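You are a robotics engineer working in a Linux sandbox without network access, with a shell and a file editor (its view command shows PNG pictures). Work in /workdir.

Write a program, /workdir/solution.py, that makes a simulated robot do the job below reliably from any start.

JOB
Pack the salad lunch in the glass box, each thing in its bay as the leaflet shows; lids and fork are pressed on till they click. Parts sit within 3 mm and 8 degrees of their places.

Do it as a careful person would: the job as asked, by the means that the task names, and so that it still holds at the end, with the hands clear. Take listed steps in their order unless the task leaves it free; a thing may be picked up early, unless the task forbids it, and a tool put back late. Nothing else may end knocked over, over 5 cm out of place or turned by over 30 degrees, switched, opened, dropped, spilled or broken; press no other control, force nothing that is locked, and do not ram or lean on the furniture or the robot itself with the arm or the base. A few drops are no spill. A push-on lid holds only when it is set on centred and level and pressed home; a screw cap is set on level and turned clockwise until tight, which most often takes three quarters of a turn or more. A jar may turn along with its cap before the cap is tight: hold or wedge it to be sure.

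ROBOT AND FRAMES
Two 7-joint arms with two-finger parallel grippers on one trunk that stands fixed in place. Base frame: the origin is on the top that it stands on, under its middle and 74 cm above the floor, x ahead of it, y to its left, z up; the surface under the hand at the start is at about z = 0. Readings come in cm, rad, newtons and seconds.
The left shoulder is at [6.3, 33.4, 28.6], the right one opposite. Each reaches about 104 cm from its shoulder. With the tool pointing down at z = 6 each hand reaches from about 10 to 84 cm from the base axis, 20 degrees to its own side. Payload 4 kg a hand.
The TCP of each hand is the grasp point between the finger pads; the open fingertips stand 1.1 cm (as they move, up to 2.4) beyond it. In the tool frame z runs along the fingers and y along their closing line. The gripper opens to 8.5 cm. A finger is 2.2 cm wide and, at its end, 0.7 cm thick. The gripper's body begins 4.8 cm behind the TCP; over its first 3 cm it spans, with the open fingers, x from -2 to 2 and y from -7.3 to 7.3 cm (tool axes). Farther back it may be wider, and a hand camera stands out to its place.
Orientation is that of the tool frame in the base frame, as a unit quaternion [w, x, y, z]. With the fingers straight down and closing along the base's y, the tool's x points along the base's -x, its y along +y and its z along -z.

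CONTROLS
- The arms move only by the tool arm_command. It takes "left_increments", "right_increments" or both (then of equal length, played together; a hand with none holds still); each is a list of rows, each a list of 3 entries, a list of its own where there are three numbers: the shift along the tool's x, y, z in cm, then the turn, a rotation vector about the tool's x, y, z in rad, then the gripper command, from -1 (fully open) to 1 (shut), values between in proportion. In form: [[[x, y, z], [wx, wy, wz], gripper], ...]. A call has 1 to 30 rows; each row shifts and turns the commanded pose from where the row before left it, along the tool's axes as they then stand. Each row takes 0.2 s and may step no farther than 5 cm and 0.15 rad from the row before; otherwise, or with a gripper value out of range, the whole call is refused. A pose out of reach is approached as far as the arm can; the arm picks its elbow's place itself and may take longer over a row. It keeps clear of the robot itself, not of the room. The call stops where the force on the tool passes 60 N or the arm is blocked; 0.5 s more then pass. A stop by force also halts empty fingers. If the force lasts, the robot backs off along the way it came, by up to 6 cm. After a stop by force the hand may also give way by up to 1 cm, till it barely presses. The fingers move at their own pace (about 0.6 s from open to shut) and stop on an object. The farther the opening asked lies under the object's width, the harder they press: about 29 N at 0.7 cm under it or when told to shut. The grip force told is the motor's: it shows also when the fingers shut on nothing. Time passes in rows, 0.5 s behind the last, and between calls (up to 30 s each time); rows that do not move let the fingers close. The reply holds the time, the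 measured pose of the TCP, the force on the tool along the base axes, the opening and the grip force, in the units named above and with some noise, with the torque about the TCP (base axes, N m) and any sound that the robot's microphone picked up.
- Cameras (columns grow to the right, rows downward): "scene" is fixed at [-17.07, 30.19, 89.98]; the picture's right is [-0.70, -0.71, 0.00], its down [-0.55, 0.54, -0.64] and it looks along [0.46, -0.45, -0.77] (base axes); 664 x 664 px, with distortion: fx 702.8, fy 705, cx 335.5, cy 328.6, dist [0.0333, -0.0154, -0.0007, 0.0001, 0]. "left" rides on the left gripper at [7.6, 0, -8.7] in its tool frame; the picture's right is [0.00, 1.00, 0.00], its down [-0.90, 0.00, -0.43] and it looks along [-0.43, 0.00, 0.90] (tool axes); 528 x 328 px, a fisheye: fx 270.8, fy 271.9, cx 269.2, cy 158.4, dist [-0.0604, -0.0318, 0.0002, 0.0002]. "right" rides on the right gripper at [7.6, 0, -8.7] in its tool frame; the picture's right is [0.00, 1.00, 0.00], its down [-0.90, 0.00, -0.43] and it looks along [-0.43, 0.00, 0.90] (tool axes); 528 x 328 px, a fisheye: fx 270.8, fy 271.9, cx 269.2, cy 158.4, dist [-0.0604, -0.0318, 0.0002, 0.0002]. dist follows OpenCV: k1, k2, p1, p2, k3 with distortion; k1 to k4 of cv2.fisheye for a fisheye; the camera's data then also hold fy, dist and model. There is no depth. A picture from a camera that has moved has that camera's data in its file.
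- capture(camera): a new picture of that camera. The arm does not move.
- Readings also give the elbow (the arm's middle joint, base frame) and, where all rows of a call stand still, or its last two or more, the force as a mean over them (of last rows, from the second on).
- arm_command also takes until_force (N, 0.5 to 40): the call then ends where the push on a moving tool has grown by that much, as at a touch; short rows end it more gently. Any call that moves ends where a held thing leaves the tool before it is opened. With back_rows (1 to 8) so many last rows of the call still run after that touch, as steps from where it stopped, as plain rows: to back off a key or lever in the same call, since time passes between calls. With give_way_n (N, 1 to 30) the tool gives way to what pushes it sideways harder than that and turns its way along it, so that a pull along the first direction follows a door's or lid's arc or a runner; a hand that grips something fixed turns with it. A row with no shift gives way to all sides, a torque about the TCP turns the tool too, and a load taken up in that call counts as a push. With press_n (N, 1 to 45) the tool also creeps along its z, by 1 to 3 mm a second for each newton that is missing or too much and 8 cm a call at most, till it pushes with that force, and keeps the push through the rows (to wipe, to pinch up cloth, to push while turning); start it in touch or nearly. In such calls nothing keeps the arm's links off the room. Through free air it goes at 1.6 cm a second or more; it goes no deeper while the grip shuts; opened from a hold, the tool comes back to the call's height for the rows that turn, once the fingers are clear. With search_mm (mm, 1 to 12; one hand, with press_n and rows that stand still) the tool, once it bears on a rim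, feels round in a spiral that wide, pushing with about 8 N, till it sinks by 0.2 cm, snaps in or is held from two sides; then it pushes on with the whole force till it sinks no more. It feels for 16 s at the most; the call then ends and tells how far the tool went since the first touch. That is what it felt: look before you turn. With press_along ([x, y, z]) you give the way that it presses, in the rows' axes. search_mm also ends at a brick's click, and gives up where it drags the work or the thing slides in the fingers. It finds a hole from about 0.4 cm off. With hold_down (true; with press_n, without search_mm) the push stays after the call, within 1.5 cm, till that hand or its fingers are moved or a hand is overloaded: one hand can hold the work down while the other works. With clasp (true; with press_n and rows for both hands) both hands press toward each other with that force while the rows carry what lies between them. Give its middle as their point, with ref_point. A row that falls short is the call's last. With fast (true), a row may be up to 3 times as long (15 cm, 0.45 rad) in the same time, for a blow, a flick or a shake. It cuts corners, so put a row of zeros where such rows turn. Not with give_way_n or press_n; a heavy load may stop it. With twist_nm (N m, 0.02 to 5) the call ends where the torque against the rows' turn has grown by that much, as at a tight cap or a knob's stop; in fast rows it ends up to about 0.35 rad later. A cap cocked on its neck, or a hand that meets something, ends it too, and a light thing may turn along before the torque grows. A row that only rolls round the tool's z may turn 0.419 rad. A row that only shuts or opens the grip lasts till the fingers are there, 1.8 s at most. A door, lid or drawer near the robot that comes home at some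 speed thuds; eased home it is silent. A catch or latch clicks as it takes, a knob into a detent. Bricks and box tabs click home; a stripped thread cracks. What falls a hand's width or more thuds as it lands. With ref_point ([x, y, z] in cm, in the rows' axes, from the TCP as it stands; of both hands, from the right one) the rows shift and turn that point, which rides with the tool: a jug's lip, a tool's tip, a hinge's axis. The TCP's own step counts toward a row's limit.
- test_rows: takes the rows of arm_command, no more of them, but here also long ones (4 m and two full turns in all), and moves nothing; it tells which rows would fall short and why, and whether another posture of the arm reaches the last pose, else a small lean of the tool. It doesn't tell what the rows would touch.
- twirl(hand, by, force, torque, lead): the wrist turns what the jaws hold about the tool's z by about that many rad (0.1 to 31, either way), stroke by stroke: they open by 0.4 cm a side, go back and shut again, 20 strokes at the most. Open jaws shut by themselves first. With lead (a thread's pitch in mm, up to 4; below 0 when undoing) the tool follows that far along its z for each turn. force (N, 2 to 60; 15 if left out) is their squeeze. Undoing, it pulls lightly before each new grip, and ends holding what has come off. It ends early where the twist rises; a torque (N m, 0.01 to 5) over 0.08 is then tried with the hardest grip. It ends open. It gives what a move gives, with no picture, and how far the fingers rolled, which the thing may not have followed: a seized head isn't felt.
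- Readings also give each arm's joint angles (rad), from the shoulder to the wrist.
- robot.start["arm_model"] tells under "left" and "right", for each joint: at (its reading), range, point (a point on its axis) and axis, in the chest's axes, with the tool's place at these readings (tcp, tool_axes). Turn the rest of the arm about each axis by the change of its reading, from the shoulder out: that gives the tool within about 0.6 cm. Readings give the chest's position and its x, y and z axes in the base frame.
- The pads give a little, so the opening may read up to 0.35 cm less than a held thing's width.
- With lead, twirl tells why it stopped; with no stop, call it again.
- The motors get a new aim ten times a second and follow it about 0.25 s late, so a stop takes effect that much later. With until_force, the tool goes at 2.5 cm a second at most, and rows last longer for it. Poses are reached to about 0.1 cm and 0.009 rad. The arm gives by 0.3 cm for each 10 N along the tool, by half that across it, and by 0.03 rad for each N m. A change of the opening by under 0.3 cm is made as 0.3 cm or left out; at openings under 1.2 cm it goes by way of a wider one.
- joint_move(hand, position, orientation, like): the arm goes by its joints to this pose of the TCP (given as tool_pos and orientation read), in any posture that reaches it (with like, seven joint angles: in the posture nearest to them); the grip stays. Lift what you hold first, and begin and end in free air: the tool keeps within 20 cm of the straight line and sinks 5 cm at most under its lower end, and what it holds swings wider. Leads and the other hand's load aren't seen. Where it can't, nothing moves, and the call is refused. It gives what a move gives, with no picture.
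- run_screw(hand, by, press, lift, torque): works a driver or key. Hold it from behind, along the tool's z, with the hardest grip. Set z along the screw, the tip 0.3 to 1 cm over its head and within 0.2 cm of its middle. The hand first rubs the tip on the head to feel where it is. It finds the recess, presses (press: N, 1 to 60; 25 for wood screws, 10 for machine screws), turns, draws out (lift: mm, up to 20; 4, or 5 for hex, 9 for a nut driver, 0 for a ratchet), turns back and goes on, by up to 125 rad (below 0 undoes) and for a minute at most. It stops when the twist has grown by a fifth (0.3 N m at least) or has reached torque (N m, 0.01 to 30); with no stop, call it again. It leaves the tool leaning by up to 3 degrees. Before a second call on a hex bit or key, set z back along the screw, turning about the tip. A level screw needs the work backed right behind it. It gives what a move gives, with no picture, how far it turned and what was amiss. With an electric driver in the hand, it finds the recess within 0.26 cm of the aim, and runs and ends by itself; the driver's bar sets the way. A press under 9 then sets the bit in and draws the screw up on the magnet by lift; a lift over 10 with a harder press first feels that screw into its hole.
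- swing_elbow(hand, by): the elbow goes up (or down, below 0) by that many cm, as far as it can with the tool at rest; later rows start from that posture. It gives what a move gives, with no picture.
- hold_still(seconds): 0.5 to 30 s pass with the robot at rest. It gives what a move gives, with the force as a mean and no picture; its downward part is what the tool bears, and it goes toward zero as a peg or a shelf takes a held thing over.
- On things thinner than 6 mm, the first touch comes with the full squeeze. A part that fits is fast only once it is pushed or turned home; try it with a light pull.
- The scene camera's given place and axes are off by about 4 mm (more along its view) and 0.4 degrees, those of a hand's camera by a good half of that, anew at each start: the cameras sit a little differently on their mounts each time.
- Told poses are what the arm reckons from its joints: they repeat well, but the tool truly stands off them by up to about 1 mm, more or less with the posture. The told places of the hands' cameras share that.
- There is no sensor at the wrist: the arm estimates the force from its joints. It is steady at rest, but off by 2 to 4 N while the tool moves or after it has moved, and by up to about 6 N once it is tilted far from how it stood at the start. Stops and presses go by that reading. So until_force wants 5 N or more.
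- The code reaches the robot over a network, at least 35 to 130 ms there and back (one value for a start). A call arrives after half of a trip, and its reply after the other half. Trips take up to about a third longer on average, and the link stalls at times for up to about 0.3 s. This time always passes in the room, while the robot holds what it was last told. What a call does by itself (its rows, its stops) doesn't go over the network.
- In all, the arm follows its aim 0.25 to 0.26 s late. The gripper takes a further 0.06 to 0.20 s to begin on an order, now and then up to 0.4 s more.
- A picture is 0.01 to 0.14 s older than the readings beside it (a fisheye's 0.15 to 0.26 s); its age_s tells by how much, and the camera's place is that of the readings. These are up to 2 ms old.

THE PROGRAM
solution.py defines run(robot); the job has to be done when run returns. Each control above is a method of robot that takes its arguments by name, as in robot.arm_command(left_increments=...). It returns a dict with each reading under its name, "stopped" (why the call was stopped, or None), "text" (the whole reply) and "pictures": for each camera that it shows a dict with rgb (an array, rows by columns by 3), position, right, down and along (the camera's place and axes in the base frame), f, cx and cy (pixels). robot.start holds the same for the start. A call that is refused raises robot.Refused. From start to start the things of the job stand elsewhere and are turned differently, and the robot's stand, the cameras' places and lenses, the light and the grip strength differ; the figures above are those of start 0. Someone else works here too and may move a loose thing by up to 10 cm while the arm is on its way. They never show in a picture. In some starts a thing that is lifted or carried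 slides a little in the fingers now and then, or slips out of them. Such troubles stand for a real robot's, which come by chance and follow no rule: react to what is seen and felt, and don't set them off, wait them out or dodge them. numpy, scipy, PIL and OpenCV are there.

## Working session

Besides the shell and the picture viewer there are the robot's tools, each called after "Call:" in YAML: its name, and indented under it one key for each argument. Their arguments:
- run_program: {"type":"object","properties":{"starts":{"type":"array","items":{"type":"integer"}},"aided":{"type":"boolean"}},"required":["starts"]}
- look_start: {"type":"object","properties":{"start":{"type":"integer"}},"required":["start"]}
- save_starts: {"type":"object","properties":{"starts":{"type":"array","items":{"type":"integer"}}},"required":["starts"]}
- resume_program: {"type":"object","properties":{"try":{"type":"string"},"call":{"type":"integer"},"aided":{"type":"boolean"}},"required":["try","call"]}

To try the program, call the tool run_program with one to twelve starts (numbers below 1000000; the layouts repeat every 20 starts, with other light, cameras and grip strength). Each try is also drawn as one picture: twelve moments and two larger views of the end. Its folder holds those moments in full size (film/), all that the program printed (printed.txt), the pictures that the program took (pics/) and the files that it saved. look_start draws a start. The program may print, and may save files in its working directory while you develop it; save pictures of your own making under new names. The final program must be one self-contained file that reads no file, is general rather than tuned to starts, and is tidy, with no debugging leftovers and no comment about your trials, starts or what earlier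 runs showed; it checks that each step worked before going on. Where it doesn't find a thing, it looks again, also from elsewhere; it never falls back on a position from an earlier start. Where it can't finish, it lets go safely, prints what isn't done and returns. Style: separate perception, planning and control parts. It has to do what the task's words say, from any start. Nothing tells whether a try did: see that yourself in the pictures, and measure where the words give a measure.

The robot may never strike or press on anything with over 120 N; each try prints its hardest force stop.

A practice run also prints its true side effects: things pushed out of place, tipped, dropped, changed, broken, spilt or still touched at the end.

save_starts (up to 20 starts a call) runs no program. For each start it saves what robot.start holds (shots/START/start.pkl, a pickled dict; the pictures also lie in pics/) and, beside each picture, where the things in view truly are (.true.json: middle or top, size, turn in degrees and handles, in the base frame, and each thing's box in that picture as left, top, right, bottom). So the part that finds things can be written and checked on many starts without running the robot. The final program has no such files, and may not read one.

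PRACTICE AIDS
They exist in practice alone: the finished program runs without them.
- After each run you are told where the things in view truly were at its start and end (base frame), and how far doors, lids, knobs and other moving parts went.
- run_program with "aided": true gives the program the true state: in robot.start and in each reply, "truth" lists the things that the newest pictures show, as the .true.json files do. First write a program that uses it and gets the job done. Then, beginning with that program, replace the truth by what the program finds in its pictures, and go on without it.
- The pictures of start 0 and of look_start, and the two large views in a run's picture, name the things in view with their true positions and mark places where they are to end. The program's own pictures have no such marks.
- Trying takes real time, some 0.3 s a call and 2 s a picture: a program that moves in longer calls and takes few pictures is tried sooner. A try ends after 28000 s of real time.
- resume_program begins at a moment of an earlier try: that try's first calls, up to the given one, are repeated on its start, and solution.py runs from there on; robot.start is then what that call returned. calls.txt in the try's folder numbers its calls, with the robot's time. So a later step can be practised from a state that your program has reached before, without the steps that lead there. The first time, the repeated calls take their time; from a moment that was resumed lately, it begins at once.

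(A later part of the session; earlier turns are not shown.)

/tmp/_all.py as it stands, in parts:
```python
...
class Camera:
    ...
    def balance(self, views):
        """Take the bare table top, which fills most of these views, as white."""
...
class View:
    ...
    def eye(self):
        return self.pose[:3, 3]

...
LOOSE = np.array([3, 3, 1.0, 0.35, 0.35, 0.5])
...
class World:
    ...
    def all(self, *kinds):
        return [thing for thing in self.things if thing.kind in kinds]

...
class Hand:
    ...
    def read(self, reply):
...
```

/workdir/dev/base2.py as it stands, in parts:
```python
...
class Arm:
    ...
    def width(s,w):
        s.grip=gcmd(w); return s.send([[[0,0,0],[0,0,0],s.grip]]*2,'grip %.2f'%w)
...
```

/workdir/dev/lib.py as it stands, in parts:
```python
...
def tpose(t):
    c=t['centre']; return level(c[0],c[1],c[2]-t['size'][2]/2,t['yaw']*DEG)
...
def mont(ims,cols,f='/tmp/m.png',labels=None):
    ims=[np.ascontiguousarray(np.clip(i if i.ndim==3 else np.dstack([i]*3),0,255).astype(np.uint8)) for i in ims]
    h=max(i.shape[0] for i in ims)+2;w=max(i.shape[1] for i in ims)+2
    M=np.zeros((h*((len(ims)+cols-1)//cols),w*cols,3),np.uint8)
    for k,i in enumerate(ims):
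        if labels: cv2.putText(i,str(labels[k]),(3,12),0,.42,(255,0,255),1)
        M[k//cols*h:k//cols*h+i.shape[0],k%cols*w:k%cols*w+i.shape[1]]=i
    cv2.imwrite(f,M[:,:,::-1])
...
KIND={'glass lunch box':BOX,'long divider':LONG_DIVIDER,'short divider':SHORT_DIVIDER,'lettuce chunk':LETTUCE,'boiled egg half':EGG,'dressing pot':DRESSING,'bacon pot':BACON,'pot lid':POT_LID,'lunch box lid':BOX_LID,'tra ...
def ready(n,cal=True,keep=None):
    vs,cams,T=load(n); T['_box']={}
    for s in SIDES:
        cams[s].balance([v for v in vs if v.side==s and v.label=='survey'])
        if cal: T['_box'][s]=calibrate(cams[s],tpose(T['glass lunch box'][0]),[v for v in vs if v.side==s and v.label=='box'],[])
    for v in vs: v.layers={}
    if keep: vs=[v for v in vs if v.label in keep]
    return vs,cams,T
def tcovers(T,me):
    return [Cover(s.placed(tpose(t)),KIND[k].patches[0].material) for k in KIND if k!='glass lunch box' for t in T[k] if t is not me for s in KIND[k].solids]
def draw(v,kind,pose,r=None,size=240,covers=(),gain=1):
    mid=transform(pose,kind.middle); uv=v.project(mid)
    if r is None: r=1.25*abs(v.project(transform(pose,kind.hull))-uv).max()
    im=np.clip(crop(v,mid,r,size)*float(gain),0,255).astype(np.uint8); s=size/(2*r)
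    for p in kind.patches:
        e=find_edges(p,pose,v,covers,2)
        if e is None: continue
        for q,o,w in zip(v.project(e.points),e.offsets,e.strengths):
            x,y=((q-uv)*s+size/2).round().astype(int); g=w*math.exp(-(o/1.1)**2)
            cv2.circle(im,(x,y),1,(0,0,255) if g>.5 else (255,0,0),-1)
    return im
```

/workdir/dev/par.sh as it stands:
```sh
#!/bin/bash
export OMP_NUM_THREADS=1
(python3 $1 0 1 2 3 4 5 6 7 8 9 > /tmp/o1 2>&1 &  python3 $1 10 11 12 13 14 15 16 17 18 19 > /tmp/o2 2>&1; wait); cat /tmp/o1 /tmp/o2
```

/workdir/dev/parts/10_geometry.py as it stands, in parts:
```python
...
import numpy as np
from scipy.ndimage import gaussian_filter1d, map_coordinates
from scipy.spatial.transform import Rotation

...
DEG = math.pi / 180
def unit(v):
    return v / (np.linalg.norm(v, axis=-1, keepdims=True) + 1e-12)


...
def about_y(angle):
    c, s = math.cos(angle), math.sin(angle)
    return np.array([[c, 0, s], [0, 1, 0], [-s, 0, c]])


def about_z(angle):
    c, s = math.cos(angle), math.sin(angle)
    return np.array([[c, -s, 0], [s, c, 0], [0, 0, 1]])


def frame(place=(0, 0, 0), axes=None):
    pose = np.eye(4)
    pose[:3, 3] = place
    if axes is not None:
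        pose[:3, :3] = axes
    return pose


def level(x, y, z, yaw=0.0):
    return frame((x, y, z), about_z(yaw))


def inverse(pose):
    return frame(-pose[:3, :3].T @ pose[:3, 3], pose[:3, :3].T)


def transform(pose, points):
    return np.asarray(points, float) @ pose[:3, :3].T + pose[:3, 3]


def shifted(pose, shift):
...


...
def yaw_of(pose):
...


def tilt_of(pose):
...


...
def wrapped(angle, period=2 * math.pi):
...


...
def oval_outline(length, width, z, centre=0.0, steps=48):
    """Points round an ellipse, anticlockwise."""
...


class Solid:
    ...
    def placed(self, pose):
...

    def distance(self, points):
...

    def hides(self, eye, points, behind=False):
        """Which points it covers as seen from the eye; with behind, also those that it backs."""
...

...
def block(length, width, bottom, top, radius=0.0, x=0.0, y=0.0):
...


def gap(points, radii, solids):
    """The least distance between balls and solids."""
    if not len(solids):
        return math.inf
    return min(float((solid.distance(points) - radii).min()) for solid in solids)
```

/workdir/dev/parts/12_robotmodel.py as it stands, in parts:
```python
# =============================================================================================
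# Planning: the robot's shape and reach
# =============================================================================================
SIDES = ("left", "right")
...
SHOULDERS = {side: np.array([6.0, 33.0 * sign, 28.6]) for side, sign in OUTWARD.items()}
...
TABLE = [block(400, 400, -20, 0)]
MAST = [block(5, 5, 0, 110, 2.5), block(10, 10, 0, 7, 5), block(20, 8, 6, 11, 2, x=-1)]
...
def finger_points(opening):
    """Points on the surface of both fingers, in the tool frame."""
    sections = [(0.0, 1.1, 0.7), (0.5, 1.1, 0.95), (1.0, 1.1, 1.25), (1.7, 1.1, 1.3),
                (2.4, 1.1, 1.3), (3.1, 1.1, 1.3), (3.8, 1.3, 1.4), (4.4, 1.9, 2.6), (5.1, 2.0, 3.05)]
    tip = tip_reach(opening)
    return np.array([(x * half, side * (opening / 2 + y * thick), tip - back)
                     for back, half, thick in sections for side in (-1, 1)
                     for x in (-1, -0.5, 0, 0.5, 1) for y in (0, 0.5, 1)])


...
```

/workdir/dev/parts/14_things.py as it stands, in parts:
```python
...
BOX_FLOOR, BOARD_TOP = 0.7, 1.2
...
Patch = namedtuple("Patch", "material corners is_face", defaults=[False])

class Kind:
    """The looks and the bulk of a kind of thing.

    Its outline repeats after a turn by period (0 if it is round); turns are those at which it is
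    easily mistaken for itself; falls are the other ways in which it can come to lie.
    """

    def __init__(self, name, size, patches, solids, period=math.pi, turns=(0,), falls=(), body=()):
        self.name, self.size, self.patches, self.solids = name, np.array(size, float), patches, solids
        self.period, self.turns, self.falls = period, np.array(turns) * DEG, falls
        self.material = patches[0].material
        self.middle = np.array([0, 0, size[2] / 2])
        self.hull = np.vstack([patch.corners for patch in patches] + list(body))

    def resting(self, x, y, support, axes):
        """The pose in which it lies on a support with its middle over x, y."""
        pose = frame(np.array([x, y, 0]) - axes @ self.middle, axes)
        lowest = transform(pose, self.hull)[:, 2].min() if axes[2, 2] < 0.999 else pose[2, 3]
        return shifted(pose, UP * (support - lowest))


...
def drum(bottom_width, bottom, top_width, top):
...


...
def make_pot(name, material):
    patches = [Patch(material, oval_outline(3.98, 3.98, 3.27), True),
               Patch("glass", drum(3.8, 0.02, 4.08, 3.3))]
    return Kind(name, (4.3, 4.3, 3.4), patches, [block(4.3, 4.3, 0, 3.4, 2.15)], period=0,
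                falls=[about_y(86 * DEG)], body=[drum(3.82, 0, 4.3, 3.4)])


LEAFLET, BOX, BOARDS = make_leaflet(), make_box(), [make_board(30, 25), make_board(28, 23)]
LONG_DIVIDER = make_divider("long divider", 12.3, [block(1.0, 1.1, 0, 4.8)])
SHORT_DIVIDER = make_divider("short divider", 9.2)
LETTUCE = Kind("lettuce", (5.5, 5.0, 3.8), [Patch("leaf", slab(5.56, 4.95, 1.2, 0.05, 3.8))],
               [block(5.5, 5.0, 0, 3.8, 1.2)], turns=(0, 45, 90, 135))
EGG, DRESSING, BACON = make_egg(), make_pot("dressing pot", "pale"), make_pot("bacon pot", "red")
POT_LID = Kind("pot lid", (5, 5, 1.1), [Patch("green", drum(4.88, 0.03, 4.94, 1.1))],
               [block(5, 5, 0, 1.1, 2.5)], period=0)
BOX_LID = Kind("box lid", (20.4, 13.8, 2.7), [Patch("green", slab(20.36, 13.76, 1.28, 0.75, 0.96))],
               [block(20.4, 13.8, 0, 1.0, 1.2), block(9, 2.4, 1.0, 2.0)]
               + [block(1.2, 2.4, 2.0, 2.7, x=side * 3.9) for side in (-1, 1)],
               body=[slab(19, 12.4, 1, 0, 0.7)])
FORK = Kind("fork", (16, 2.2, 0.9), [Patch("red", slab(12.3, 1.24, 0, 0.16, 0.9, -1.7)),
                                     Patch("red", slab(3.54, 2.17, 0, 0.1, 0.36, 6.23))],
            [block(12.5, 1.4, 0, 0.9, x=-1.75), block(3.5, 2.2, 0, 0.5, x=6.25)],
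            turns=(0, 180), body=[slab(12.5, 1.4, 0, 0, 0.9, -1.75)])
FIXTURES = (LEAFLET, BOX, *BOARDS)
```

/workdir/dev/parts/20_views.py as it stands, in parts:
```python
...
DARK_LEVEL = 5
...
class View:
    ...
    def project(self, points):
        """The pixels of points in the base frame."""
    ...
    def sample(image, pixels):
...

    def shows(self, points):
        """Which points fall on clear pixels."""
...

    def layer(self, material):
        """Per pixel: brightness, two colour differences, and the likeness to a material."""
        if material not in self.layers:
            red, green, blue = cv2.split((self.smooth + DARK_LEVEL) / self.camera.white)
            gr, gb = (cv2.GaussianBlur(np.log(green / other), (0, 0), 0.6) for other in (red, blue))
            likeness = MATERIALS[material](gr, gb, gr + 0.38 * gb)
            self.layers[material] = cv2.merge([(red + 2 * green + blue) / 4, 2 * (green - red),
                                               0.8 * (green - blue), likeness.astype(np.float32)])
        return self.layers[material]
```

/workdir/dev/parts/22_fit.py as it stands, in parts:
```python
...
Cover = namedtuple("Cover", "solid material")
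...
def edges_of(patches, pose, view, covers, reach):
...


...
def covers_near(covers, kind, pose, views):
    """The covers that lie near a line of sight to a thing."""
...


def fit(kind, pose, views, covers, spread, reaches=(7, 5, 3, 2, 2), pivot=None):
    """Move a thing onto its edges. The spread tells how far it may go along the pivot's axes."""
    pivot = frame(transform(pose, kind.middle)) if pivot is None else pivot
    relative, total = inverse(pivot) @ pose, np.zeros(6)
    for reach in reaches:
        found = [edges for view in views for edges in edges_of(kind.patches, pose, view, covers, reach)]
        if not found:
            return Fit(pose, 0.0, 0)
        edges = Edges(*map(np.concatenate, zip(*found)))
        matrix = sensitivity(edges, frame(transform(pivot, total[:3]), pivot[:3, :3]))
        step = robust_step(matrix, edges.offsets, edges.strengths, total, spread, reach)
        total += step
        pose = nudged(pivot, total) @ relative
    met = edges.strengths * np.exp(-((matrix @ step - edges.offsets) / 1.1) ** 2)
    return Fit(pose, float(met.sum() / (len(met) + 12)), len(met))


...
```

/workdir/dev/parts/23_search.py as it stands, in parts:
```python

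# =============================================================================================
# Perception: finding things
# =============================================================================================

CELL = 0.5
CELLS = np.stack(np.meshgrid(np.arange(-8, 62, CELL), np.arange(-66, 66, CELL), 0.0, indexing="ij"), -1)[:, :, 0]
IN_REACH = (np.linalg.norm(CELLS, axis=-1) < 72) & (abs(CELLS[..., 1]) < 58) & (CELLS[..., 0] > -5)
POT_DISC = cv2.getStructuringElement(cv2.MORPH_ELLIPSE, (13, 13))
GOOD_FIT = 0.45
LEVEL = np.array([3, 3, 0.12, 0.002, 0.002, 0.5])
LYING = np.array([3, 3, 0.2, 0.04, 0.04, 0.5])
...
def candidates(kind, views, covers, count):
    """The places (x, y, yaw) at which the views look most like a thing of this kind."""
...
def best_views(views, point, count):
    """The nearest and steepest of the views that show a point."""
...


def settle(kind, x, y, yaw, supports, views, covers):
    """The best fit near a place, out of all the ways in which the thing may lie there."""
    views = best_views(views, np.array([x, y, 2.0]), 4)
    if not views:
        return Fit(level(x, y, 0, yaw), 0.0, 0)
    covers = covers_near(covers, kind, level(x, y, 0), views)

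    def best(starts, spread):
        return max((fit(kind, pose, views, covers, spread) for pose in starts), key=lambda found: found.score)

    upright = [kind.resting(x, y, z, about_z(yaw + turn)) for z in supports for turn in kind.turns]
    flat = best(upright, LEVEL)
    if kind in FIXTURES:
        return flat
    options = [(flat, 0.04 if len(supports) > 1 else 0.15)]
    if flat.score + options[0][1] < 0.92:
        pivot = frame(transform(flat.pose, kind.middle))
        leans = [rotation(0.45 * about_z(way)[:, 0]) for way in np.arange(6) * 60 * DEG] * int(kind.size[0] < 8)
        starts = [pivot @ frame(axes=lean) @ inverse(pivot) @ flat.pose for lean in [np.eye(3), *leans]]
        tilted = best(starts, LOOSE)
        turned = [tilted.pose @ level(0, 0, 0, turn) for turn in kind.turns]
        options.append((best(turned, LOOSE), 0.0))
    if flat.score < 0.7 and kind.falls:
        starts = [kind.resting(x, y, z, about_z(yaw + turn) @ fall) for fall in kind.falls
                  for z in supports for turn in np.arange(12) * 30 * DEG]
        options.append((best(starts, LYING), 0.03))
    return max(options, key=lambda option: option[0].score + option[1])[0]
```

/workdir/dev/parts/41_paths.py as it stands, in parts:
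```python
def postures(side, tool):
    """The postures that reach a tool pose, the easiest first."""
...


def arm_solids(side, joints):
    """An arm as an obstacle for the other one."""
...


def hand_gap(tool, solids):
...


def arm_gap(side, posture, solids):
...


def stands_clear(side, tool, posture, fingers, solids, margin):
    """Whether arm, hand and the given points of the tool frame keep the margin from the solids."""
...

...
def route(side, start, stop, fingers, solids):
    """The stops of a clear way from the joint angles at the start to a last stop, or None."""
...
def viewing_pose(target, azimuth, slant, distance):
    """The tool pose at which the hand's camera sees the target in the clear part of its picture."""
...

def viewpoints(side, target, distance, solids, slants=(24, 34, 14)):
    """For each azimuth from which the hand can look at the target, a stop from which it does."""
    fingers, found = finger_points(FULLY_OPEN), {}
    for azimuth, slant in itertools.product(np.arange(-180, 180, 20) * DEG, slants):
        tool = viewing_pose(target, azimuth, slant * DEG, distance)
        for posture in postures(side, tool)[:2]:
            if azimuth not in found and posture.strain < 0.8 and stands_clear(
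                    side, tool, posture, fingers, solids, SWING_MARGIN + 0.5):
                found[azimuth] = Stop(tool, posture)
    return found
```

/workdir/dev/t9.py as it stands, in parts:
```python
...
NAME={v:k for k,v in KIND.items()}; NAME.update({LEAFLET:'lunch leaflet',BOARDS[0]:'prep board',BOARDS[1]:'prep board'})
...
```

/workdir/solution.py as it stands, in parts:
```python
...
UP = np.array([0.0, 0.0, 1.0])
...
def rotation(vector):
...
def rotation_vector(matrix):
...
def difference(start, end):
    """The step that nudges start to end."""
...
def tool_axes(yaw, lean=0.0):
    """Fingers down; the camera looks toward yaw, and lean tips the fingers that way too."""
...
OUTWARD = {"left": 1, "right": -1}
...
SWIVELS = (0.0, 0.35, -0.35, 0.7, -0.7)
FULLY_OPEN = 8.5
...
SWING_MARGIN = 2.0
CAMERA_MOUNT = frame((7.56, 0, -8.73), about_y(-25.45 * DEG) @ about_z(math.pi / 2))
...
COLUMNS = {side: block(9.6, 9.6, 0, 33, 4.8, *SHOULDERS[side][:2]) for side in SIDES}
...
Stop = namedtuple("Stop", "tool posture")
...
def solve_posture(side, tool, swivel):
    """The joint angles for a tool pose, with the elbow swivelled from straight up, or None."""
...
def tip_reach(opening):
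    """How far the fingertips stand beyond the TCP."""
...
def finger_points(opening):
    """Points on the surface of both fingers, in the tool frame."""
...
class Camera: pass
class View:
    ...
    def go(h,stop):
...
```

View /tmp/m.png

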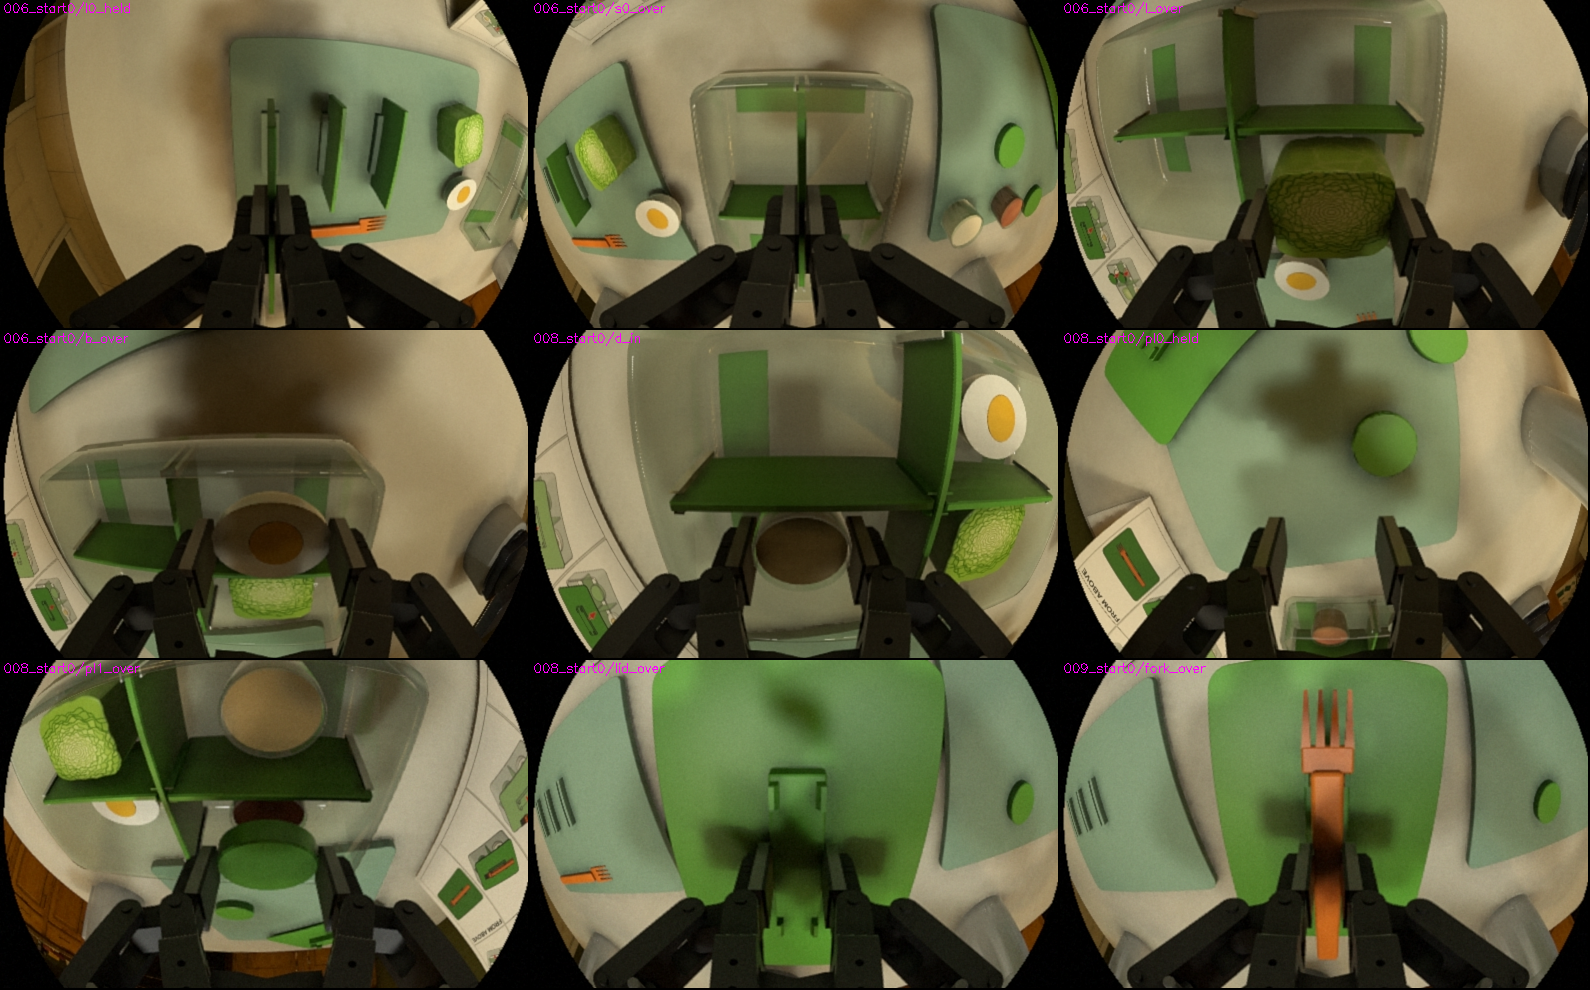

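```bash
cd /workdir/dev; python3 - <<'E'
def sub(f,a,b,n=1):
    s=open(f).read(); assert a in s,(f,a); open(f,'w').write(s.replace(a,b))
sub('parts/10_geometry.py',"from scipy.ndimage import gaussian_filter1d, map_coordinates\n","")
sub('parts/10_geometry.py','''def gap(points, radii, solids):''','''def nearby(solids, point, radius):
    return [solid for solid in solids if solid.distance(point) < radius]


def gap(points, radii, solids):''')
sub('parts/12_robotmodel.py',"# Planning: the robot's shape and reach","# The robot's shape and reach")
sub('parts/12_robotmodel.py',"for x in (-1, -0.5, 0, 0.5, 1) for y in (0, 0.5, 1)])","for x in (-1, -0.5, 0, 0.5, 1) for y in np.linspace(0, 1, 3 if thick < 2 else 6)])")
sub('parts/14_things.py','''    easily mistaken for itself; falls are the other ways in which it can come to lie.
    """

    def __init__(self, name, size, patches, solids, period=math.pi, turns=(0,), falls=(), body=()):
        self.name, self.size, self.patches, self.solids = name, np.array(size, float), patches, solids
''','''    easily mistaken for itself; falls are the other ways in which it can come to lie, and then it
    may show other patches.
    """

    def __init__(self, name, size, patches, solids, period=math.pi, turns=(0,), falls=(), body=(),
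                 fallen_patches=None):
        self.name, self.size, self.patches, self.solids = name, np.array(size, float), patches, solids
        self.fallen_patches = fallen_patches or patches
''')
sub('parts/14_things.py','''    def resting(self''','''    def patches_at(self, pose):
        return self.fallen_patches if has_fallen(pose) else self.patches

    def resting(self''')
sub('parts/14_things.py','''class Kind:''','''def has_fallen(pose):
    return pose[2, 2] < 0.5


class Kind:''')
sub('parts/14_things.py','''    patches = [Patch(material, oval_outline(3.98, 3.98, 3.27), True),
               Patch("glass", drum(3.8, 0.02, 4.08, 3.3))]
    return Kind(name, (4.3, 4.3, 3.4), patches, [block(4.3, 4.3, 0, 3.4, 2.15)], period=0,
                falls=[about_y(86 * DEG)], body=[drum(3.82, 0, 4.3, 3.4)])''','''    """Standing, a pot shows its glass under the filling's top; lying, it shows the whole filling."""
    top = Patch(material, oval_outline(3.98, 3.98, 3.27), True)
    return Kind(name, (4.3, 4.3, 3.4), [top, Patch("glass", drum(3.8, 0.02, 4.08, 3.3))],
                [block(4.3, 4.3, 0, 3.4, 2.15)], period=0, falls=[about_y(86 * DEG)],
                body=[drum(3.82, 0, 4.3, 3.4)], fallen_patches=[top, Patch("glass", drum(3.69, 0.3, 4.02, 3.27))])''')
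sub('parts/14_things.py','FIXTURES = (LEAFLET, BOX, *BOARDS)\n','''FIXTURES, DIVIDERS = (LEAFLET, BOX, *BOARDS), (LONG_DIVIDER, SHORT_DIVIDER)
SOFT, CLICKING = (LETTUCE, EGG), (POT_LID, BOX_LID, FORK)
DIVIDER_RAIL = block(7, 1.6, 0, 1.0)

# A place lies in the frame of the thing that holds it. The box's x is to the right in the leaflet.
Place = namedtuple("Place", "kind holder pose")
LEAFLET_STEPS = [
    Place(LONG_DIVIDER, BOX, level(0, 0, BOX_FLOOR, math.pi / 2)),
    Place(SHORT_DIVIDER, BOX, level(-4.87, 0, BOX_FLOOR)),
    Place(SHORT_DIVIDER, BOX, level(4.87, 0, BOX_FLOOR)),
    Place(LETTUCE, BOX, level(-4.83, 3.18, BOX_FLOOR)),
    Place(EGG, BOX, level(-4.83, -3.18, BOX_FLOOR)),
    Place(DRESSING, BOX, level(4.83, 3.18, BOX_FLOOR)),
    Place(BACON, BOX, level(4.83, -3.18, BOX_FLOOR)),
    Place(POT_LID, DRESSING, level(0, 0, 2.6)),
    Place(POT_LID, BACON, level(0, 0, 2.6)),
    Place(BOX_LID, BOX, level(0, 0, 5.75)),
    Place(FORK, BOX_LID, level(0.1, 0, 2.0)),
]
''')
sub('parts/22_fit.py',"edges_of(kind.patches, pose,","edges_of(kind.patches_at(pose), pose,")
sub('lib.py',"for p in kind.patches:","for p in kind.patches_at(pose):")
sub('parts/20_views.py','''    def layer(self, material):''','''    def hue_at(self, points):
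        colour = self.sample(self.smooth, self.project(points)[None])[0].mean(0)
        red, green, blue = (colour + DARK_LEVEL) / self.camera.white
        return math.log(green / red) + 0.38 * math.log(green / blue)

    def layer(self, material):''')
s=open('parts/23_search.py').read()
s+='''

def right_way_round(kind, pose, views, solids):
    """Tell by the colours what the outline leaves open.

    The lettuce has its pale core toward -y; a lying pot's open end lacks the green of the glass.
    """
    votes, middle = 0.0, transform(pose, kind.middle)
    if kind is LETTUCE:
        rim, core = (transform(pose, oval_outline(2.6, 0.8, 3.8, steps=12) + (0, y, 0)) for y in (1.2, -1.0))
        votes = sum(view.hue_at(rim) - view.hue_at(core) for view in views if view.shows(middle))
        return pose if votes >= 0 else pose @ level(0, 0, 0, math.pi)
    if kind not in (DRESSING, BACON) or not has_fallen(pose):
        return pose
    for view in views:
        sight, axis = unit(view.eye - middle), pose[:3, 2]
        facing = sight @ axis
        end = transform(pose, oval_outline(1.6, 1.6, 3.27 if facing > 0 else 0.3, steps=8))
        side = middle + 2 * unit(sight - facing * axis) + np.linspace(-0.7, 0.7, 5)[:, None] * axis
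        if abs(facing) > 0.3 and view.shows(end).all() and not any(s.hides(view.eye, end).any() for s in solids):
            votes += facing * (view.hue_at(side) - view.hue_at(end) - 0.01)
    return pose if votes >= 0 else kind.resting(*middle[:2], transform(pose, kind.hull)[:, 2].min(),
                                                about_z(math.pi) @ pose[:3, :3])


def held_pose(kind, held, view, covers):
    """How a thing sits in the fingers, in the tool frame. They let it slide, but only along them."""
    expected = view.tool @ held
    steady = fit(kind, expected, [view], covers, (0.15, 0.03, 0.03, 0.003, 0.005, 0.003), pivot=view.tool)
    slid = fit(kind, expected, [view], covers, (1.0, 0.05, 1.0, 0.01, 0.3, 0.02), (22, 14, 9, 5, 3, 2),
               pivot=view.tool)
    best = slid if slid.score > max(steady.score + 0.12, POOR_FIT) else steady
    return best._replace(pose=inverse(view.tool) @ best.pose)
'''
s=s.replace("GOOD_FIT = 0.45\n","GOOD_FIT, POOR_FIT, WELL_SEEN = 0.42, 0.25, 30\nSTILL = np.array([0.15, 0.15, 0.05, 0.002, 0.002, 0.015])\n")
open('parts/23_search.py','w').write(s)
E
cat > parts/25_world.py <<'E'


class Thing:
    """A thing on the table, with its pose as last seen (None while it is not found)."""

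    def __init__(self, kind):
        self.kind, self.pose = kind, None
        self.packed = self.clicked = False
        self.mistakes = []

    @property
    def middle(self):
        return transform(self.pose, self.kind.middle)

    def solids(self):
        return [solid.placed(self.pose) for solid in self.kind.solids]

    def covers(self):
        if self.kind is BOX:
            return [Cover(block(2.4, 10.4, 0, 0.15, x=x).placed(self.pose), "green") for x in (-7.6, 7.6)]
        return [] if self.kind in BOARDS else [Cover(solid, self.kind.material) for solid in self.solids()]


class World:
    """What is known about the things on the table. They are listed in the order of their search."""

    def __init__(self):
        kinds = [LEAFLET, BOX_LID, BOX, *BOARDS[::-1], LONG_DIVIDER, SHORT_DIVIDER, SHORT_DIVIDER,
                 POT_LID, POT_LID, LETTUCE, FORK, BACON, EGG, DRESSING]
        self.things = [Thing(kind) for kind in kinds]
        self.box, self.rails = self.one(BOX), []

    def one(self, kind):
        return next(thing for thing in self.things if thing.kind is kind)

    def known(self, without=None):
        return [thing for thing in self.things if thing.pose is not None and thing is not without]

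    def covers(self, without=None):
        robot = MAST + [block(13, 13, 0, 36, 6, *SHOULDERS[side][:2]) for side in SIDES]
        return ([Cover(solid, None) for solid in robot]
                + [cover for thing in self.known(without) for cover in thing.covers()])

    def solids(self, without=None):
        """All that stands up from the table and the boards."""
        return [solid for thing in self.known(without) if thing.kind not in BOARDS
                for solid in thing.solids()] + self.rails

    def floors(self):
        """The table and the boards; these are taken a little larger than they are."""
        return TABLE + [block(*(board.kind.size[:2] + 0.5), 0, BOARD_TOP, 1.2).placed(board.pose)
                        for board in self.known() if board.kind in BOARDS]

    def supports(self, kind, x, y):
        """The heights on which a thing at this place may rest."""
        def outside(thing):
            return (abs(transform(inverse(thing.pose), (x, y, 0))[:2]) - thing.kind.size[:2] / 2).max()

        if kind in FIXTURES:
            return [0.0]
        if self.box.pose is not None and outside(self.box) < 0:
            return sorted({transform(self.box.pose, (0, 0, height))[2] for height in HEIGHTS_IN_BOX[kind]})
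        boards = [outside(board) for board in self.known() if board.kind in BOARDS]
        nearest, margin = min(boards) if len(boards) == len(BOARDS) else 0.0, kind.size[0] / 2 + 1
        return [0.0] * int(nearest > -margin) + [BOARD_TOP] * int(nearest < margin)

    def put(self, thing, pose):
        """Note a thing's pose. The box keeps the ends that it was given, and takes its contents along."""
        if thing is self.box and thing.pose is not None:
            if pose[:3, 0] @ thing.pose[:3, 0] < 0:
                pose = pose @ level(0, 0, 0, math.pi)
            for packed in (other for other in self.known() if other.packed):
                packed.pose = pose @ inverse(thing.pose) @ packed.pose
        thing.pose = pose

    def search(self, thing, views, count=5):
        """Find a thing anywhere in the views, but not where it was mistaken before."""
        kind, covers, best = thing.kind, self.covers(thing), None
        if kind is BOX:
            covers = [cover for cover in covers if not any(
                other.packed and np.allclose(cover.solid.pose, solid.pose)
                for other in self.known() for solid in other.solids())]
        if kind in BOARDS:
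            covers += [Cover(other.solids()[0], "board") for other in self.known(thing) if other.kind in BOARDS]
        for x, y, yaw in candidates(kind, views, covers, count + len(thing.mistakes)):
            if any(math.dist((x, y), mistake[:2]) < 2 for mistake in thing.mistakes):
                continue
            found = settle(kind, x, y, yaw, self.supports(kind, x, y), views, covers)
            if found.score > (best.score if best else GOOD_FIT):
                best = found
            if best and best.score > 0.65:
                break
        if best:
            self.put(thing, best.pose)
        return best is not None

    def measure(self, thing, views):
        """Measure a thing near its last place. Every view has to agree with the result."""
        kind, covers, (x, y, _) = thing.kind, self.covers(thing), thing.middle
        found = settle(kind, x, y, yaw_of(thing.pose), self.supports(kind, x, y), views, covers)
        checks = [fit(kind, found.pose, [view], covers, STILL, (2,)) for view in views]
        if found.score < GOOD_FIT or any(each.count > WELL_SEEN and each.score < POOR_FIT for each in checks):
            return False
        self.put(thing, right_way_round(kind, found.pose, views, self.solids(thing)))
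        return True

    def follow(self, thing, views):
        """Correct a thing's pose a little if the views show it well. False if it has gone."""
        views = [view for view in best_views(views, thing.middle, 3) if math.dist(view.eye, thing.middle) < 38]
        if not views:
            return True
        covers = covers_near(self.covers(thing), thing.kind, thing.pose, views)
        found = fit(thing.kind, thing.pose, views, covers, STILL * (2, 2, 1, 1, 1, 2), (5, 3, 2))
        if found.count > WELL_SEEN and found.score > GOOD_FIT:
            self.put(thing, found.pose)
        return found.count < WELL_SEEN or found.score > POOR_FIT
E
cat >> parts/14_things.py <<'E'
HEIGHTS_IN_BOX = {**{place.kind: (BOX_FLOOR,) for place in LEAFLET_STEPS},
                  POT_LID: (BOX_FLOOR, 3.35), BOX_LID: (5.8,), FORK: (7.8, 6.7)}
E
cat > t11.py <<'E'
from t9 import *
rng=np.random.default_rng(0)
for n in map(int,sys.argv[1:]):
    vs,cams,T=ready(n,True); W=World(); used=[]
    for th in W.things:
        ts=[t for t in T[NAME[th.kind]] if not any(t is u for u in used) and (th.kind not in BOARDS or t['size'][0]==th.kind.size[0])]
        t=ts[0]; used.append(t); th.t=t; th.pose=tpose(t)@frame((0,-2.3*(th.kind is LEAFLET),0))
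        if th.kind in BOARDS: th.pose[2,3]=0
    out=[]
    for name in list(KIND)[1:]:
        V=[v for v in vs if v.label==name]
        for k in range(0,len(V),2):
            pair=V[k:k+2]; th=min([q for q in W.things if q.kind is KIND[name]],key=lambda q:sum(np.linalg.norm(v.project(q.middle)-[269,118]) for v in pair))
            t=th.t; th.pose=shifted(th.pose,np.r_[rng.normal(0,.25,2),0])@level(0,0,0,rng.normal(0,.05)+math.pi*rng.integers(2))
            if not W.measure(th,pair): out.append(f'**{name} FAILED'); continue
            d=th.middle-t['centre']; per=2*math.pi if th.kind in(FORK,EGG,LETTUCE) else math.pi
            dy=wrapped(yaw_of(th.pose)-t['yaw']*DEG,per)/DEG*(th.kind.period>0); dt=tilt_of(th.pose)/DEG-t['tilt']
            if t['tilt']>0 or abs(d).max()>.22 or abs(dy)>2.5 or abs(dt)>2: out.append(f"{name}[t{t['tilt']}] {d.round(1)} y{dy:.0f} t{dt:.0f}"+(f' ax{th.pose[1,2]:.1f}' if t['tilt']>60 else ''))
            if t['tilt']>0:
                for q in W.things:
                    if q is not th and q.t['tilt']==0 and not W.follow(q,pair): out.append(f'**gone {q.kind.name}')
    print(n,' | '.join(out))
E
./par.sh t11.py
```

```text
0 
1 lettuce chunk[t20] [-0.   0.1 -0.2] y0 t-2
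2 dressing pot[t0] [ 0.1  0.  -0.1] y0 t2 | lunch box lid[t5] [ 0.  -0.1  0. ] y-0 t0 | travel fork[t0] [ 0.   0.1 -0. ] y1 t8
3 lettuce chunk[t0] [-0.   0.  -0.1] y-0 t4
4 lettuce chunk[t15] [-0.1  0.  -0.2] y1 t-1 | dressing pot[t86] [ 0.  -0.3  0.2] y0 t-1 ax1.0 | bacon pot[t20] [ 0.  -0.2 -0. ] y0 t2
5 
6 lettuce chunk[t19] [-0.2  0.  -0.2] y3 t-2 | pot lid[t24] [-0.  -0.1 -0. ] y-0 t0
7 lettuce chunk[t0] [-0.1 -0.  -0.1] y-0 t4 | boiled egg half[t41] [-0.3  0.1 -0.4] y3 t-14
8 lettuce chunk[t19] [-0.   0.1 -0.1] y-1 t1 | dressing pot[t21] [-0.1 -0.1 -0.1] y-0 t1
9 lettuce chunk[t20] [ 0.  -0.2 -0.2] y1 t-2 | dressing pot[t27] [ 0.   0.1 -0.1] y0 t-2 | pot lid[t27] [0.1 0.1 0. ] y-0 t0
10 lettuce chunk[t0] [-0.1 -0.  -0.1] y1 t4 | travel fork[t0] [ 0. -0.  0.] y0 t7
11 lettuce chunk[t17] [-0.   0.  -0.1] y0 t-0 | bacon pot[t86] [ 0.1 -0.1  0.1] y-0 t2 ax1.0
12 lettuce chunk[t0] [-0.1  0.  -0.1] y1 t4 | dressing pot[t23] [-0.1 -0.  -0.1] y-0 t-0 | travel fork[t0] [-0.   0.1  0.1] y-0 t9
13 lettuce chunk[t0] [-0.1 -0.  -0. ] y1 t3
14 lettuce chunk[t0] [-0.1  0.  -0.1] y-0 t3 | dressing pot[t86] [ 0.1 -0.3  0.2] y0 t-1 ax1.0
15 lettuce chunk[t0] [-0.1 -0.  -0.1] y1 t4
16 lettuce chunk[t0] [ 0.  -0.2  0. ] y-0 t3
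17 lettuce chunk[t20] [-0.1  0.  -0.2] y-0 t-2 | lunch box lid[t4] [ 0.1  0.1 -0. ] y-1 t0
18 lettuce chunk[t16] [-0.1  0.  -0.1] y0 t-0 | pot lid[t21] [ 0.  -0.   0.1] y-0 t1 | travel fork[t0] [-0.   0.   0.1] y-0 t9
19 boiled egg half[t12] [0. 0. 0.] y0 t-1 | lunch box lid[t7] [-0.1  0.1  0.1] y0 t-1
```

```bash
cd /workdir/dev; export OMP_NUM_THREADS=1; cat > /tmp/a.py <<'E'
import sys; sys.path.insert(0,'/workdir/dev')
from t9 import *
ims=[];lab=[]
for n in (7,19):
    vs,cams,T=ready(n,True); t=T['boiled egg half'][0]; print(t); V=[v for v in vs if v.label=='boiled egg half']; cov=tcovers(T,t)
    f=settle(EGG,*t['centre'][:2],t['yaw']*DEG,[0,1.2],V,cov); print(f.score,f.count,tilt_of(f.pose)/DEG,transform(f.pose,EGG.middle),transform(f.pose,EGG.hull)[:,2].min())
    for v in V: ims.append(draw(v,EGG,f.pose,r=55,size=240,covers=cov))
    V2=best_views([v for v in vs if v.label!='start'],np.array(t['centre']),8)
    f=fit(EGG,f.pose,V2,cov,LOOSE*3); print(f.score,f.count,tilt_of(f.pose)/DEG,transform(f.pose,EGG.middle),f.pose[:3,:3])
    for v in V2[2:6]: ims.append(draw(v,EGG,f.pose,r=55,size=240,covers=cov))
mont(ims,6)
E
python3 /tmp/a.py
```

```text
{'name': 'boiled egg half', 'centre': [26.0, 2.7, 1.8], 'size': [5.5, 4.3, 2.2], 'yaw': 125.0, 'tilt': 41, 'foot_top_z': [-1.3, 4.9]}
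0.5583678102792213 146 34.426619383825496 [25.829  2.826  1.663] 0.15422273036885792
0.717961569002121 488 40.81465406667225 [25.931  2.814  1.975] [[-0.48  -0.866 -0.139]
 [ 0.712 -0.292 -0.639]
 [ 0.513 -0.406  0.757]]
{'name': 'boiled egg half', 'centre': [29.0, 17.1, 1.3], 'size': [5.5, 4.3, 2.2], 'yaw': 10.0, 'tilt': 12, 'foot_top_z': [-0.3, 3.0]}
0.8742013601802378 159 11.492578332801848 [29.022 17.125  1.342] 0.08744856463308823
0.8879203508414774 495 11.851268630728939 [29.005 17.12   1.34 ] [[ 0.981 -0.192 -0.029]
 [ 0.182  0.962 -0.203]
 [ 0.067  0.194  0.979]]
```

View /tmp/m.png

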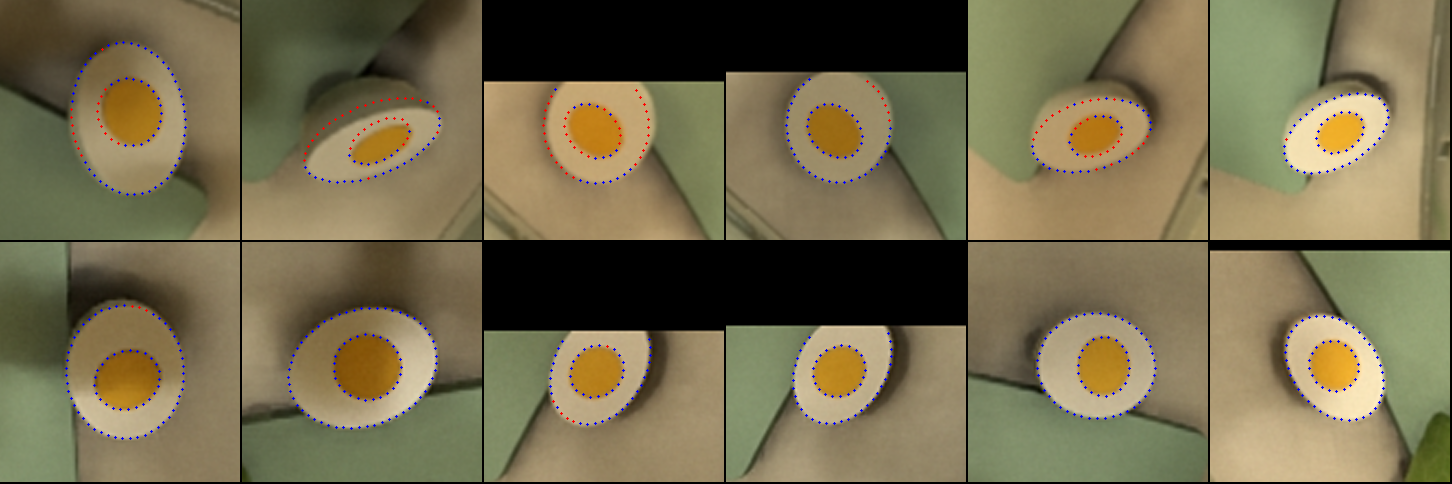

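```bash
cd /workdir/dev; python3 - <<'E'
def sub(f,a,b,n=1):
    s=open(f).read(); assert a in s,(f,a); open(f,'w').write(s.replace(a,b))
s=open('parts/23_search.py').read()
a=s.index("    options = [(flat, 0.04"); b=s.index("    if flat.score < 0.7 and kind.falls")
s=s[:a]+'''    options = [(flat, 0.0)]
    if flat.score < 0.85:
        pivot = frame(transform(flat.pose, kind.middle))
        leans = [rotation((0.4, 0.7)[way % 2] * about_z(way * 36 * DEG)[:, 0]) for way in range(10)]
        starts = [pivot @ frame(axes=lean) @ inverse(pivot) @ flat.pose for lean in leans if kind.size[0] < 8]
        tilted = best([flat.pose, *starts], LOOSE)
        tilted = best([tilted.pose @ level(0, 0, 0, turn) for turn in kind.turns], LOOSE)
        marked = len(supports) > 1 and tilt_of(tilted.pose) * kind.size[0] > 0.65
        options.append((tilted, -0.04 if marked else -0.15))
'''+s[b:]
s=s.replace("options.append((best(starts, LYING), 0.03))","options.append((best(starts, LYING), -0.05))")
s=s.replace('''        return max((fit(kind, pose, views, covers, spread) for pose in starts), key=lambda found: found.score)''','''        spread = spread * (1, 1, 1, 0.02 if kind is FORK else 1, 1, 1)
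        pivots = [frame(transform(pose, kind.middle), about_z(yaw_of(pose))) for pose in starts]
        return max((fit(kind, pose, views, covers, spread, pivot=pivot) for pose, pivot in zip(starts, pivots)),
                   key=lambda found: found.score)''')
open('parts/23_search.py','w').write(s)
s=open('parts/41_paths.py').read()
s='''

# =============================================================================================
# Planning: ways through the air
# =============================================================================================

CLUTTER = [block(64, 130, 0, 7, x=28)]
LEAFLET_ZONE = [block(35, 100, 0, 28, x=61)]
'''+s.lstrip('\n').join(['\n\n',''])
a=s.index("def viewpoints")
s=s[:a]+'''def viewpoints(side, target, distance, slants, fingers, solids):
    """For each azimuth from which the hand can look at the target, a stop from which it does."""
    found = {}
    for azimuth, slant in itertools.product(np.arange(-180, 180, 20) * DEG, slants):
        tool = viewing_pose(target, azimuth, slant * DEG, distance)
        for posture in [] if azimuth in found else postures(side, tool)[:2]:
            if azimuth not in found and posture.strain < 0.8 and stands_clear(
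                    side, tool, posture, fingers, solids, SWING_MARGIN + 0.3):
                found[azimuth] = Stop(tool, posture)
    return found


def next_azimuth(stops, used, joints):
    """The viewpoint that adds most to those used so far, without a needless swing of the arm."""
    def cost(azimuth):
        apart = min((abs(wrapped(azimuth - other)) for other in used), default=math.pi)
        posture = stops[azimuth].posture
        return posture.strain + 0.15 * abs(posture.joints - joints).max() + 3 * max(0, 1.6 - apart)
    return min(stops, key=cost)


def easy_stop(side, tool):
    return Stop(tool, postures(side, tool)[0])


def parking_stop(side):
    return easy_stop(side, frame((16, 63 * OUTWARD[side], 30), tool_axes(-110 * DEG * OUTWARD[side])))


def survey_stop(side, x, y, height):
    """A stop at which the camera looks down from above a point."""
    axes = tool_axes(math.pi, -12 * DEG)
    return easy_stop(side, frame((x, y, height) - axes @ CAMERA_MOUNT[:3, 3], axes))
'''
open('parts/41_paths.py','w').write(s)
E
cat > parts/43_grasps.py <<'E'


# =============================================================================================
# Planning: where to grip a thing and where to set it down
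# =============================================================================================

CARRYING_HEIGHT = 11.0
ACROSS, ALONG, ANY_WAY = (0, 180), (-90, 90), range(0, 360, 15)

# The pads meet a thing at a height over its bottom and at a spot on its x axis, and the fingertips
# pass that point by a depth. The hand turns about the thing's z and leans about the closing line.
Grip = namedtuple("Grip", "width turns height depths leans spots", defaults=[(0,)])
POT_GRIPS = [Grip(4.28, ANY_WAY, 2.4, (0.9, 0.6), (0, 10, 20, 30, 44, 56, 70, 86))]
GRIPS = {
    LONG_DIVIDER: [Grip(0.3, ACROSS, 4.0, (1.0,), (0, 10, 20), (-2.0, 2.0))],
    SHORT_DIVIDER: [Grip(0.3, ACROSS, 4.0, (1.0,), (0, 10, 20))],
    LETTUCE: [Grip(5.45, ALONG, 3.1, (0.8, 0.5), (0, 10, 20, 30)), Grip(4.95, ACROSS, 3.0, (1.0,), (0, 15, 30))],
    EGG: [Grip(5.49, ALONG, 2.0, (0.5, 0.35), (0, 10, 20, 30)), Grip(4.3, ACROSS, 2.0, (0.8, 0.5), (0, 15, 30))],
    DRESSING: POT_GRIPS,
    BACON: POT_GRIPS,
    POT_LID: [Grip(4.93, ANY_WAY, 0.9, (0.7, 0.5, 0.3, 0.15), (0, 8, 16, 24, 32))],
    BOX_LID: [Grip(2.4, ACROSS, 1.8, (0.62, 0.45, 0.3), (0, 8, 16))],
    FORK: [Grip(1.4, ACROSS, 0.7, (0.53, 0.38, 0.22), (0, 8, 16, 24), (0, -1.5, 1.5))],
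}

# A grasp is the tool's pose in the thing's frame. A site is where the hand takes or leaves a thing:
# it comes from high above to a pose near by, and from there straight to the tool pose.
Grasp = namedtuple("Grasp", "tool width cost")
Site = namedtuple("Site", "tool near high opening cost")
Move = namedtuple("Move", "side grasp pick drop goal")


def grasps(kind):
    found = []
    for rank, grip in enumerate(GRIPS[kind]):
        leans = sorted({sign * lean for lean in grip.leans for sign in (-1, 1)})
        for turn, lean, depth, spot in itertools.product(grip.turns, leans, grip.depths, grip.spots):
            axes = tool_axes(turn * DEG, lean * DEG)
            tcp = (spot, 0, grip.height) + (depth - tip_reach(grip.width)) * axes[:, 2]
            cost = 0.3 * rank + abs(lean) / 35 + grip.depths[0] - depth + 0.2 * abs(spot)
            found.append(Grasp(frame(tcp, axes), grip.width, cost))
    return sorted(found, key=lambda grasp: grasp.cost)


def alike_poses(kind, pose):
    """The poses in which a thing is the same as in this one."""
    turns = ANY_WAY if not kind.period else (0,) if kind in (LETTUCE, EGG, FORK) else (0, 180)
    return [pose @ level(0, 0, 0, turn * DEG) for turn in turns]


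class Planner:
    """Plans how to move one thing among the others, with the idle arm parked."""

    def __init__(self, world, thing, failures=()):
        self.world, self.thing, self.kind, self.failures = world, thing, thing.kind, failures
        self.solids = world.solids(thing) + MAST + list(COLUMNS.values())
        self.floors, self.sites = world.floors(), {}

    def site(self, side, pose, grasp, taking):
        """The site for a hand that takes or leaves the thing at a pose, or None if there is none."""
        tool = pose @ grasp.tool
        key = (side, taking, grasp.width, tuple(np.rint(tool[:3].ravel() * 500)))
        if key not in self.sites:
            self.sites[key] = self.fit_hand(side, pose, tool, grasp.width, taking)
        return self.sites[key]

    def fit_hand(self, side, pose, tool, width, taking):
        way = unit(UP - tool[2, 1] * tool[:3, 1])
        if way[2] < 0.7 or tool[2, 2] > -0.45:
            return None
        corners = transform(pose, self.kind.hull)
        solids = nearby(self.solids, tool[:3, 3], 24)
        if taking:
            rise = corners[:, 2].max() + 1.2 - transform(tool, finger_points(width))[:, 2].min()
        else:
            close = nearby(solids, transform(pose, self.kind.middle), 5.0)
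            tops = [solid.corners()[:, 2].max() for solid in close]
            rise = min(max(tops, default=0), CARRYING_HEIGHT - 2) + 1.0 - corners[:, 2].min()
        near = shifted(tool, way * max(rise, 1.5) / way[2])
        high = shifted(near, UP * max(CARRYING_HEIGHT - corners[:, 2].min() - max(rise, 1.5), 1.0))
        arm = self.fit_arm(side, tool, high)
        if arm is None:
            return None
        own = [solid.placed(pose) for solid in self.kind.solids]
        if min(hand_gap(each, solids + own + self.floors) for each in (tool, near)) < 0.15:
            return None
        fingers = self.fit_fingers(tool, way, width, taking, nearby(solids, tool[:3, 3], 10), own)
        if fingers is None:
            return None
        failed = sum(abs(difference(tool, other)).max() < 0.3 for other in self.failures)
        return Site(tool, near, Stop(high, arm[0]), fingers[0], arm[1] + fingers[1] + failed)

    def fit_arm(self, side, tool, high):
        """A posture over the site from which the arm can go straight down, and its cost."""
        for swivel in SWIVELS:
            low, raised = solve_posture(side, tool, swivel), solve_posture(side, high, swivel)
            if not (low and raised) or abs(low.joints - raised.joints).max() > 1.0:
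                continue
            tall = [solid for solid in self.solids if solid.size[2] > 8 or solid.size[1] > 30]
            if min(arm_gap(side, low, tall), arm_gap(side, raised, tall), hand_gap(high, tall)) > SWING_MARGIN:
                return raised, max(low.strain, raised.strain)
        return None

    def fit_fingers(self, tool, way, width, taking, solids, own):
        """The opening with which the fingers best pass the thing and its neighbours, and its cost."""
        best, spares = None, (2.0, 1.4, 0.9, 0.6) if taking else (0.7, 0.5)
        shut = transform(tool, finger_points(width))
        if gap(shut, 0.0, self.floors) < 0.08:
            return None
        for spare in spares:
            opening = max(width + spare, 1.5)
            points = transform(tool, finger_points(opening))
            if min(gap(points, 0.0, self.floors), gap(points, 0.0, own)) < 0.06:
                continue
            swept = np.vstack([shut] + [points + way * rise for rise in (0, 1.5, 4)])
            room = gap(swept, 0.0, solids)
            cost = 2 * max(0.7 - room, 0) + (0.6 if taking else 1.0) * (spares[0] - spare)
            if room > 0.03 and (best is None or cost < best[1]):
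                best = opening, cost
        return best

    def best_drop(self, side, grasp, goals):
        """The cheapest site at which the hand can leave the thing at one of the goals, and that goal."""
        drops = [(self.site(side, goal, grasp, False), goal) for goal in goals]
        return min((each for each in drops if each[0]), key=lambda each: each[0].cost, default=(None, None))

    def best_move(self, pose, goals, side_costs):
        best, least = None, math.inf
        for grasp in grasps(self.kind):
            for side, side_cost in side_costs.items():
                cost = grasp.cost + side_cost
                pick = self.site(side, pose, grasp, True) if cost < least else None
                if pick and cost + pick.cost < least:
                    drop, goal = self.best_drop(side, grasp, goals)
                    if drop and cost + pick.cost + drop.cost < least:
                        best, least = Move(side, grasp, pick, drop, goal), cost + pick.cost + drop.cost
        return best

    def free_spots(self, count=2):
        """Level places (x, y, height) with room all round, near the thing."""
        spots = np.array([(x, y, 2.0) for x in range(18, 42, 2) for y in range(-42, 44, 2)], float)
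        room = np.min([np.minimum(solid.distance(spots), solid.distance(spots - UP * 1.5))
                       for solid in self.solids], 0) - np.linalg.norm(self.kind.size[:2]) / 2
        merit = np.minimum(room, 7) - 0.05 * np.linalg.norm(spots - self.thing.middle, axis=1)
        found = []
        for index in np.argsort(-merit):
            x, y, _ = spots[index]
            heights = self.world.supports(self.kind, x, y)
            if room[index] > 1.5 and len(heights) == 1 and all(math.dist((x, y), old[:2]) > 10 for old in found):
                found.append((x, y, heights[0]))
            if len(found) == count:
                break
        return found

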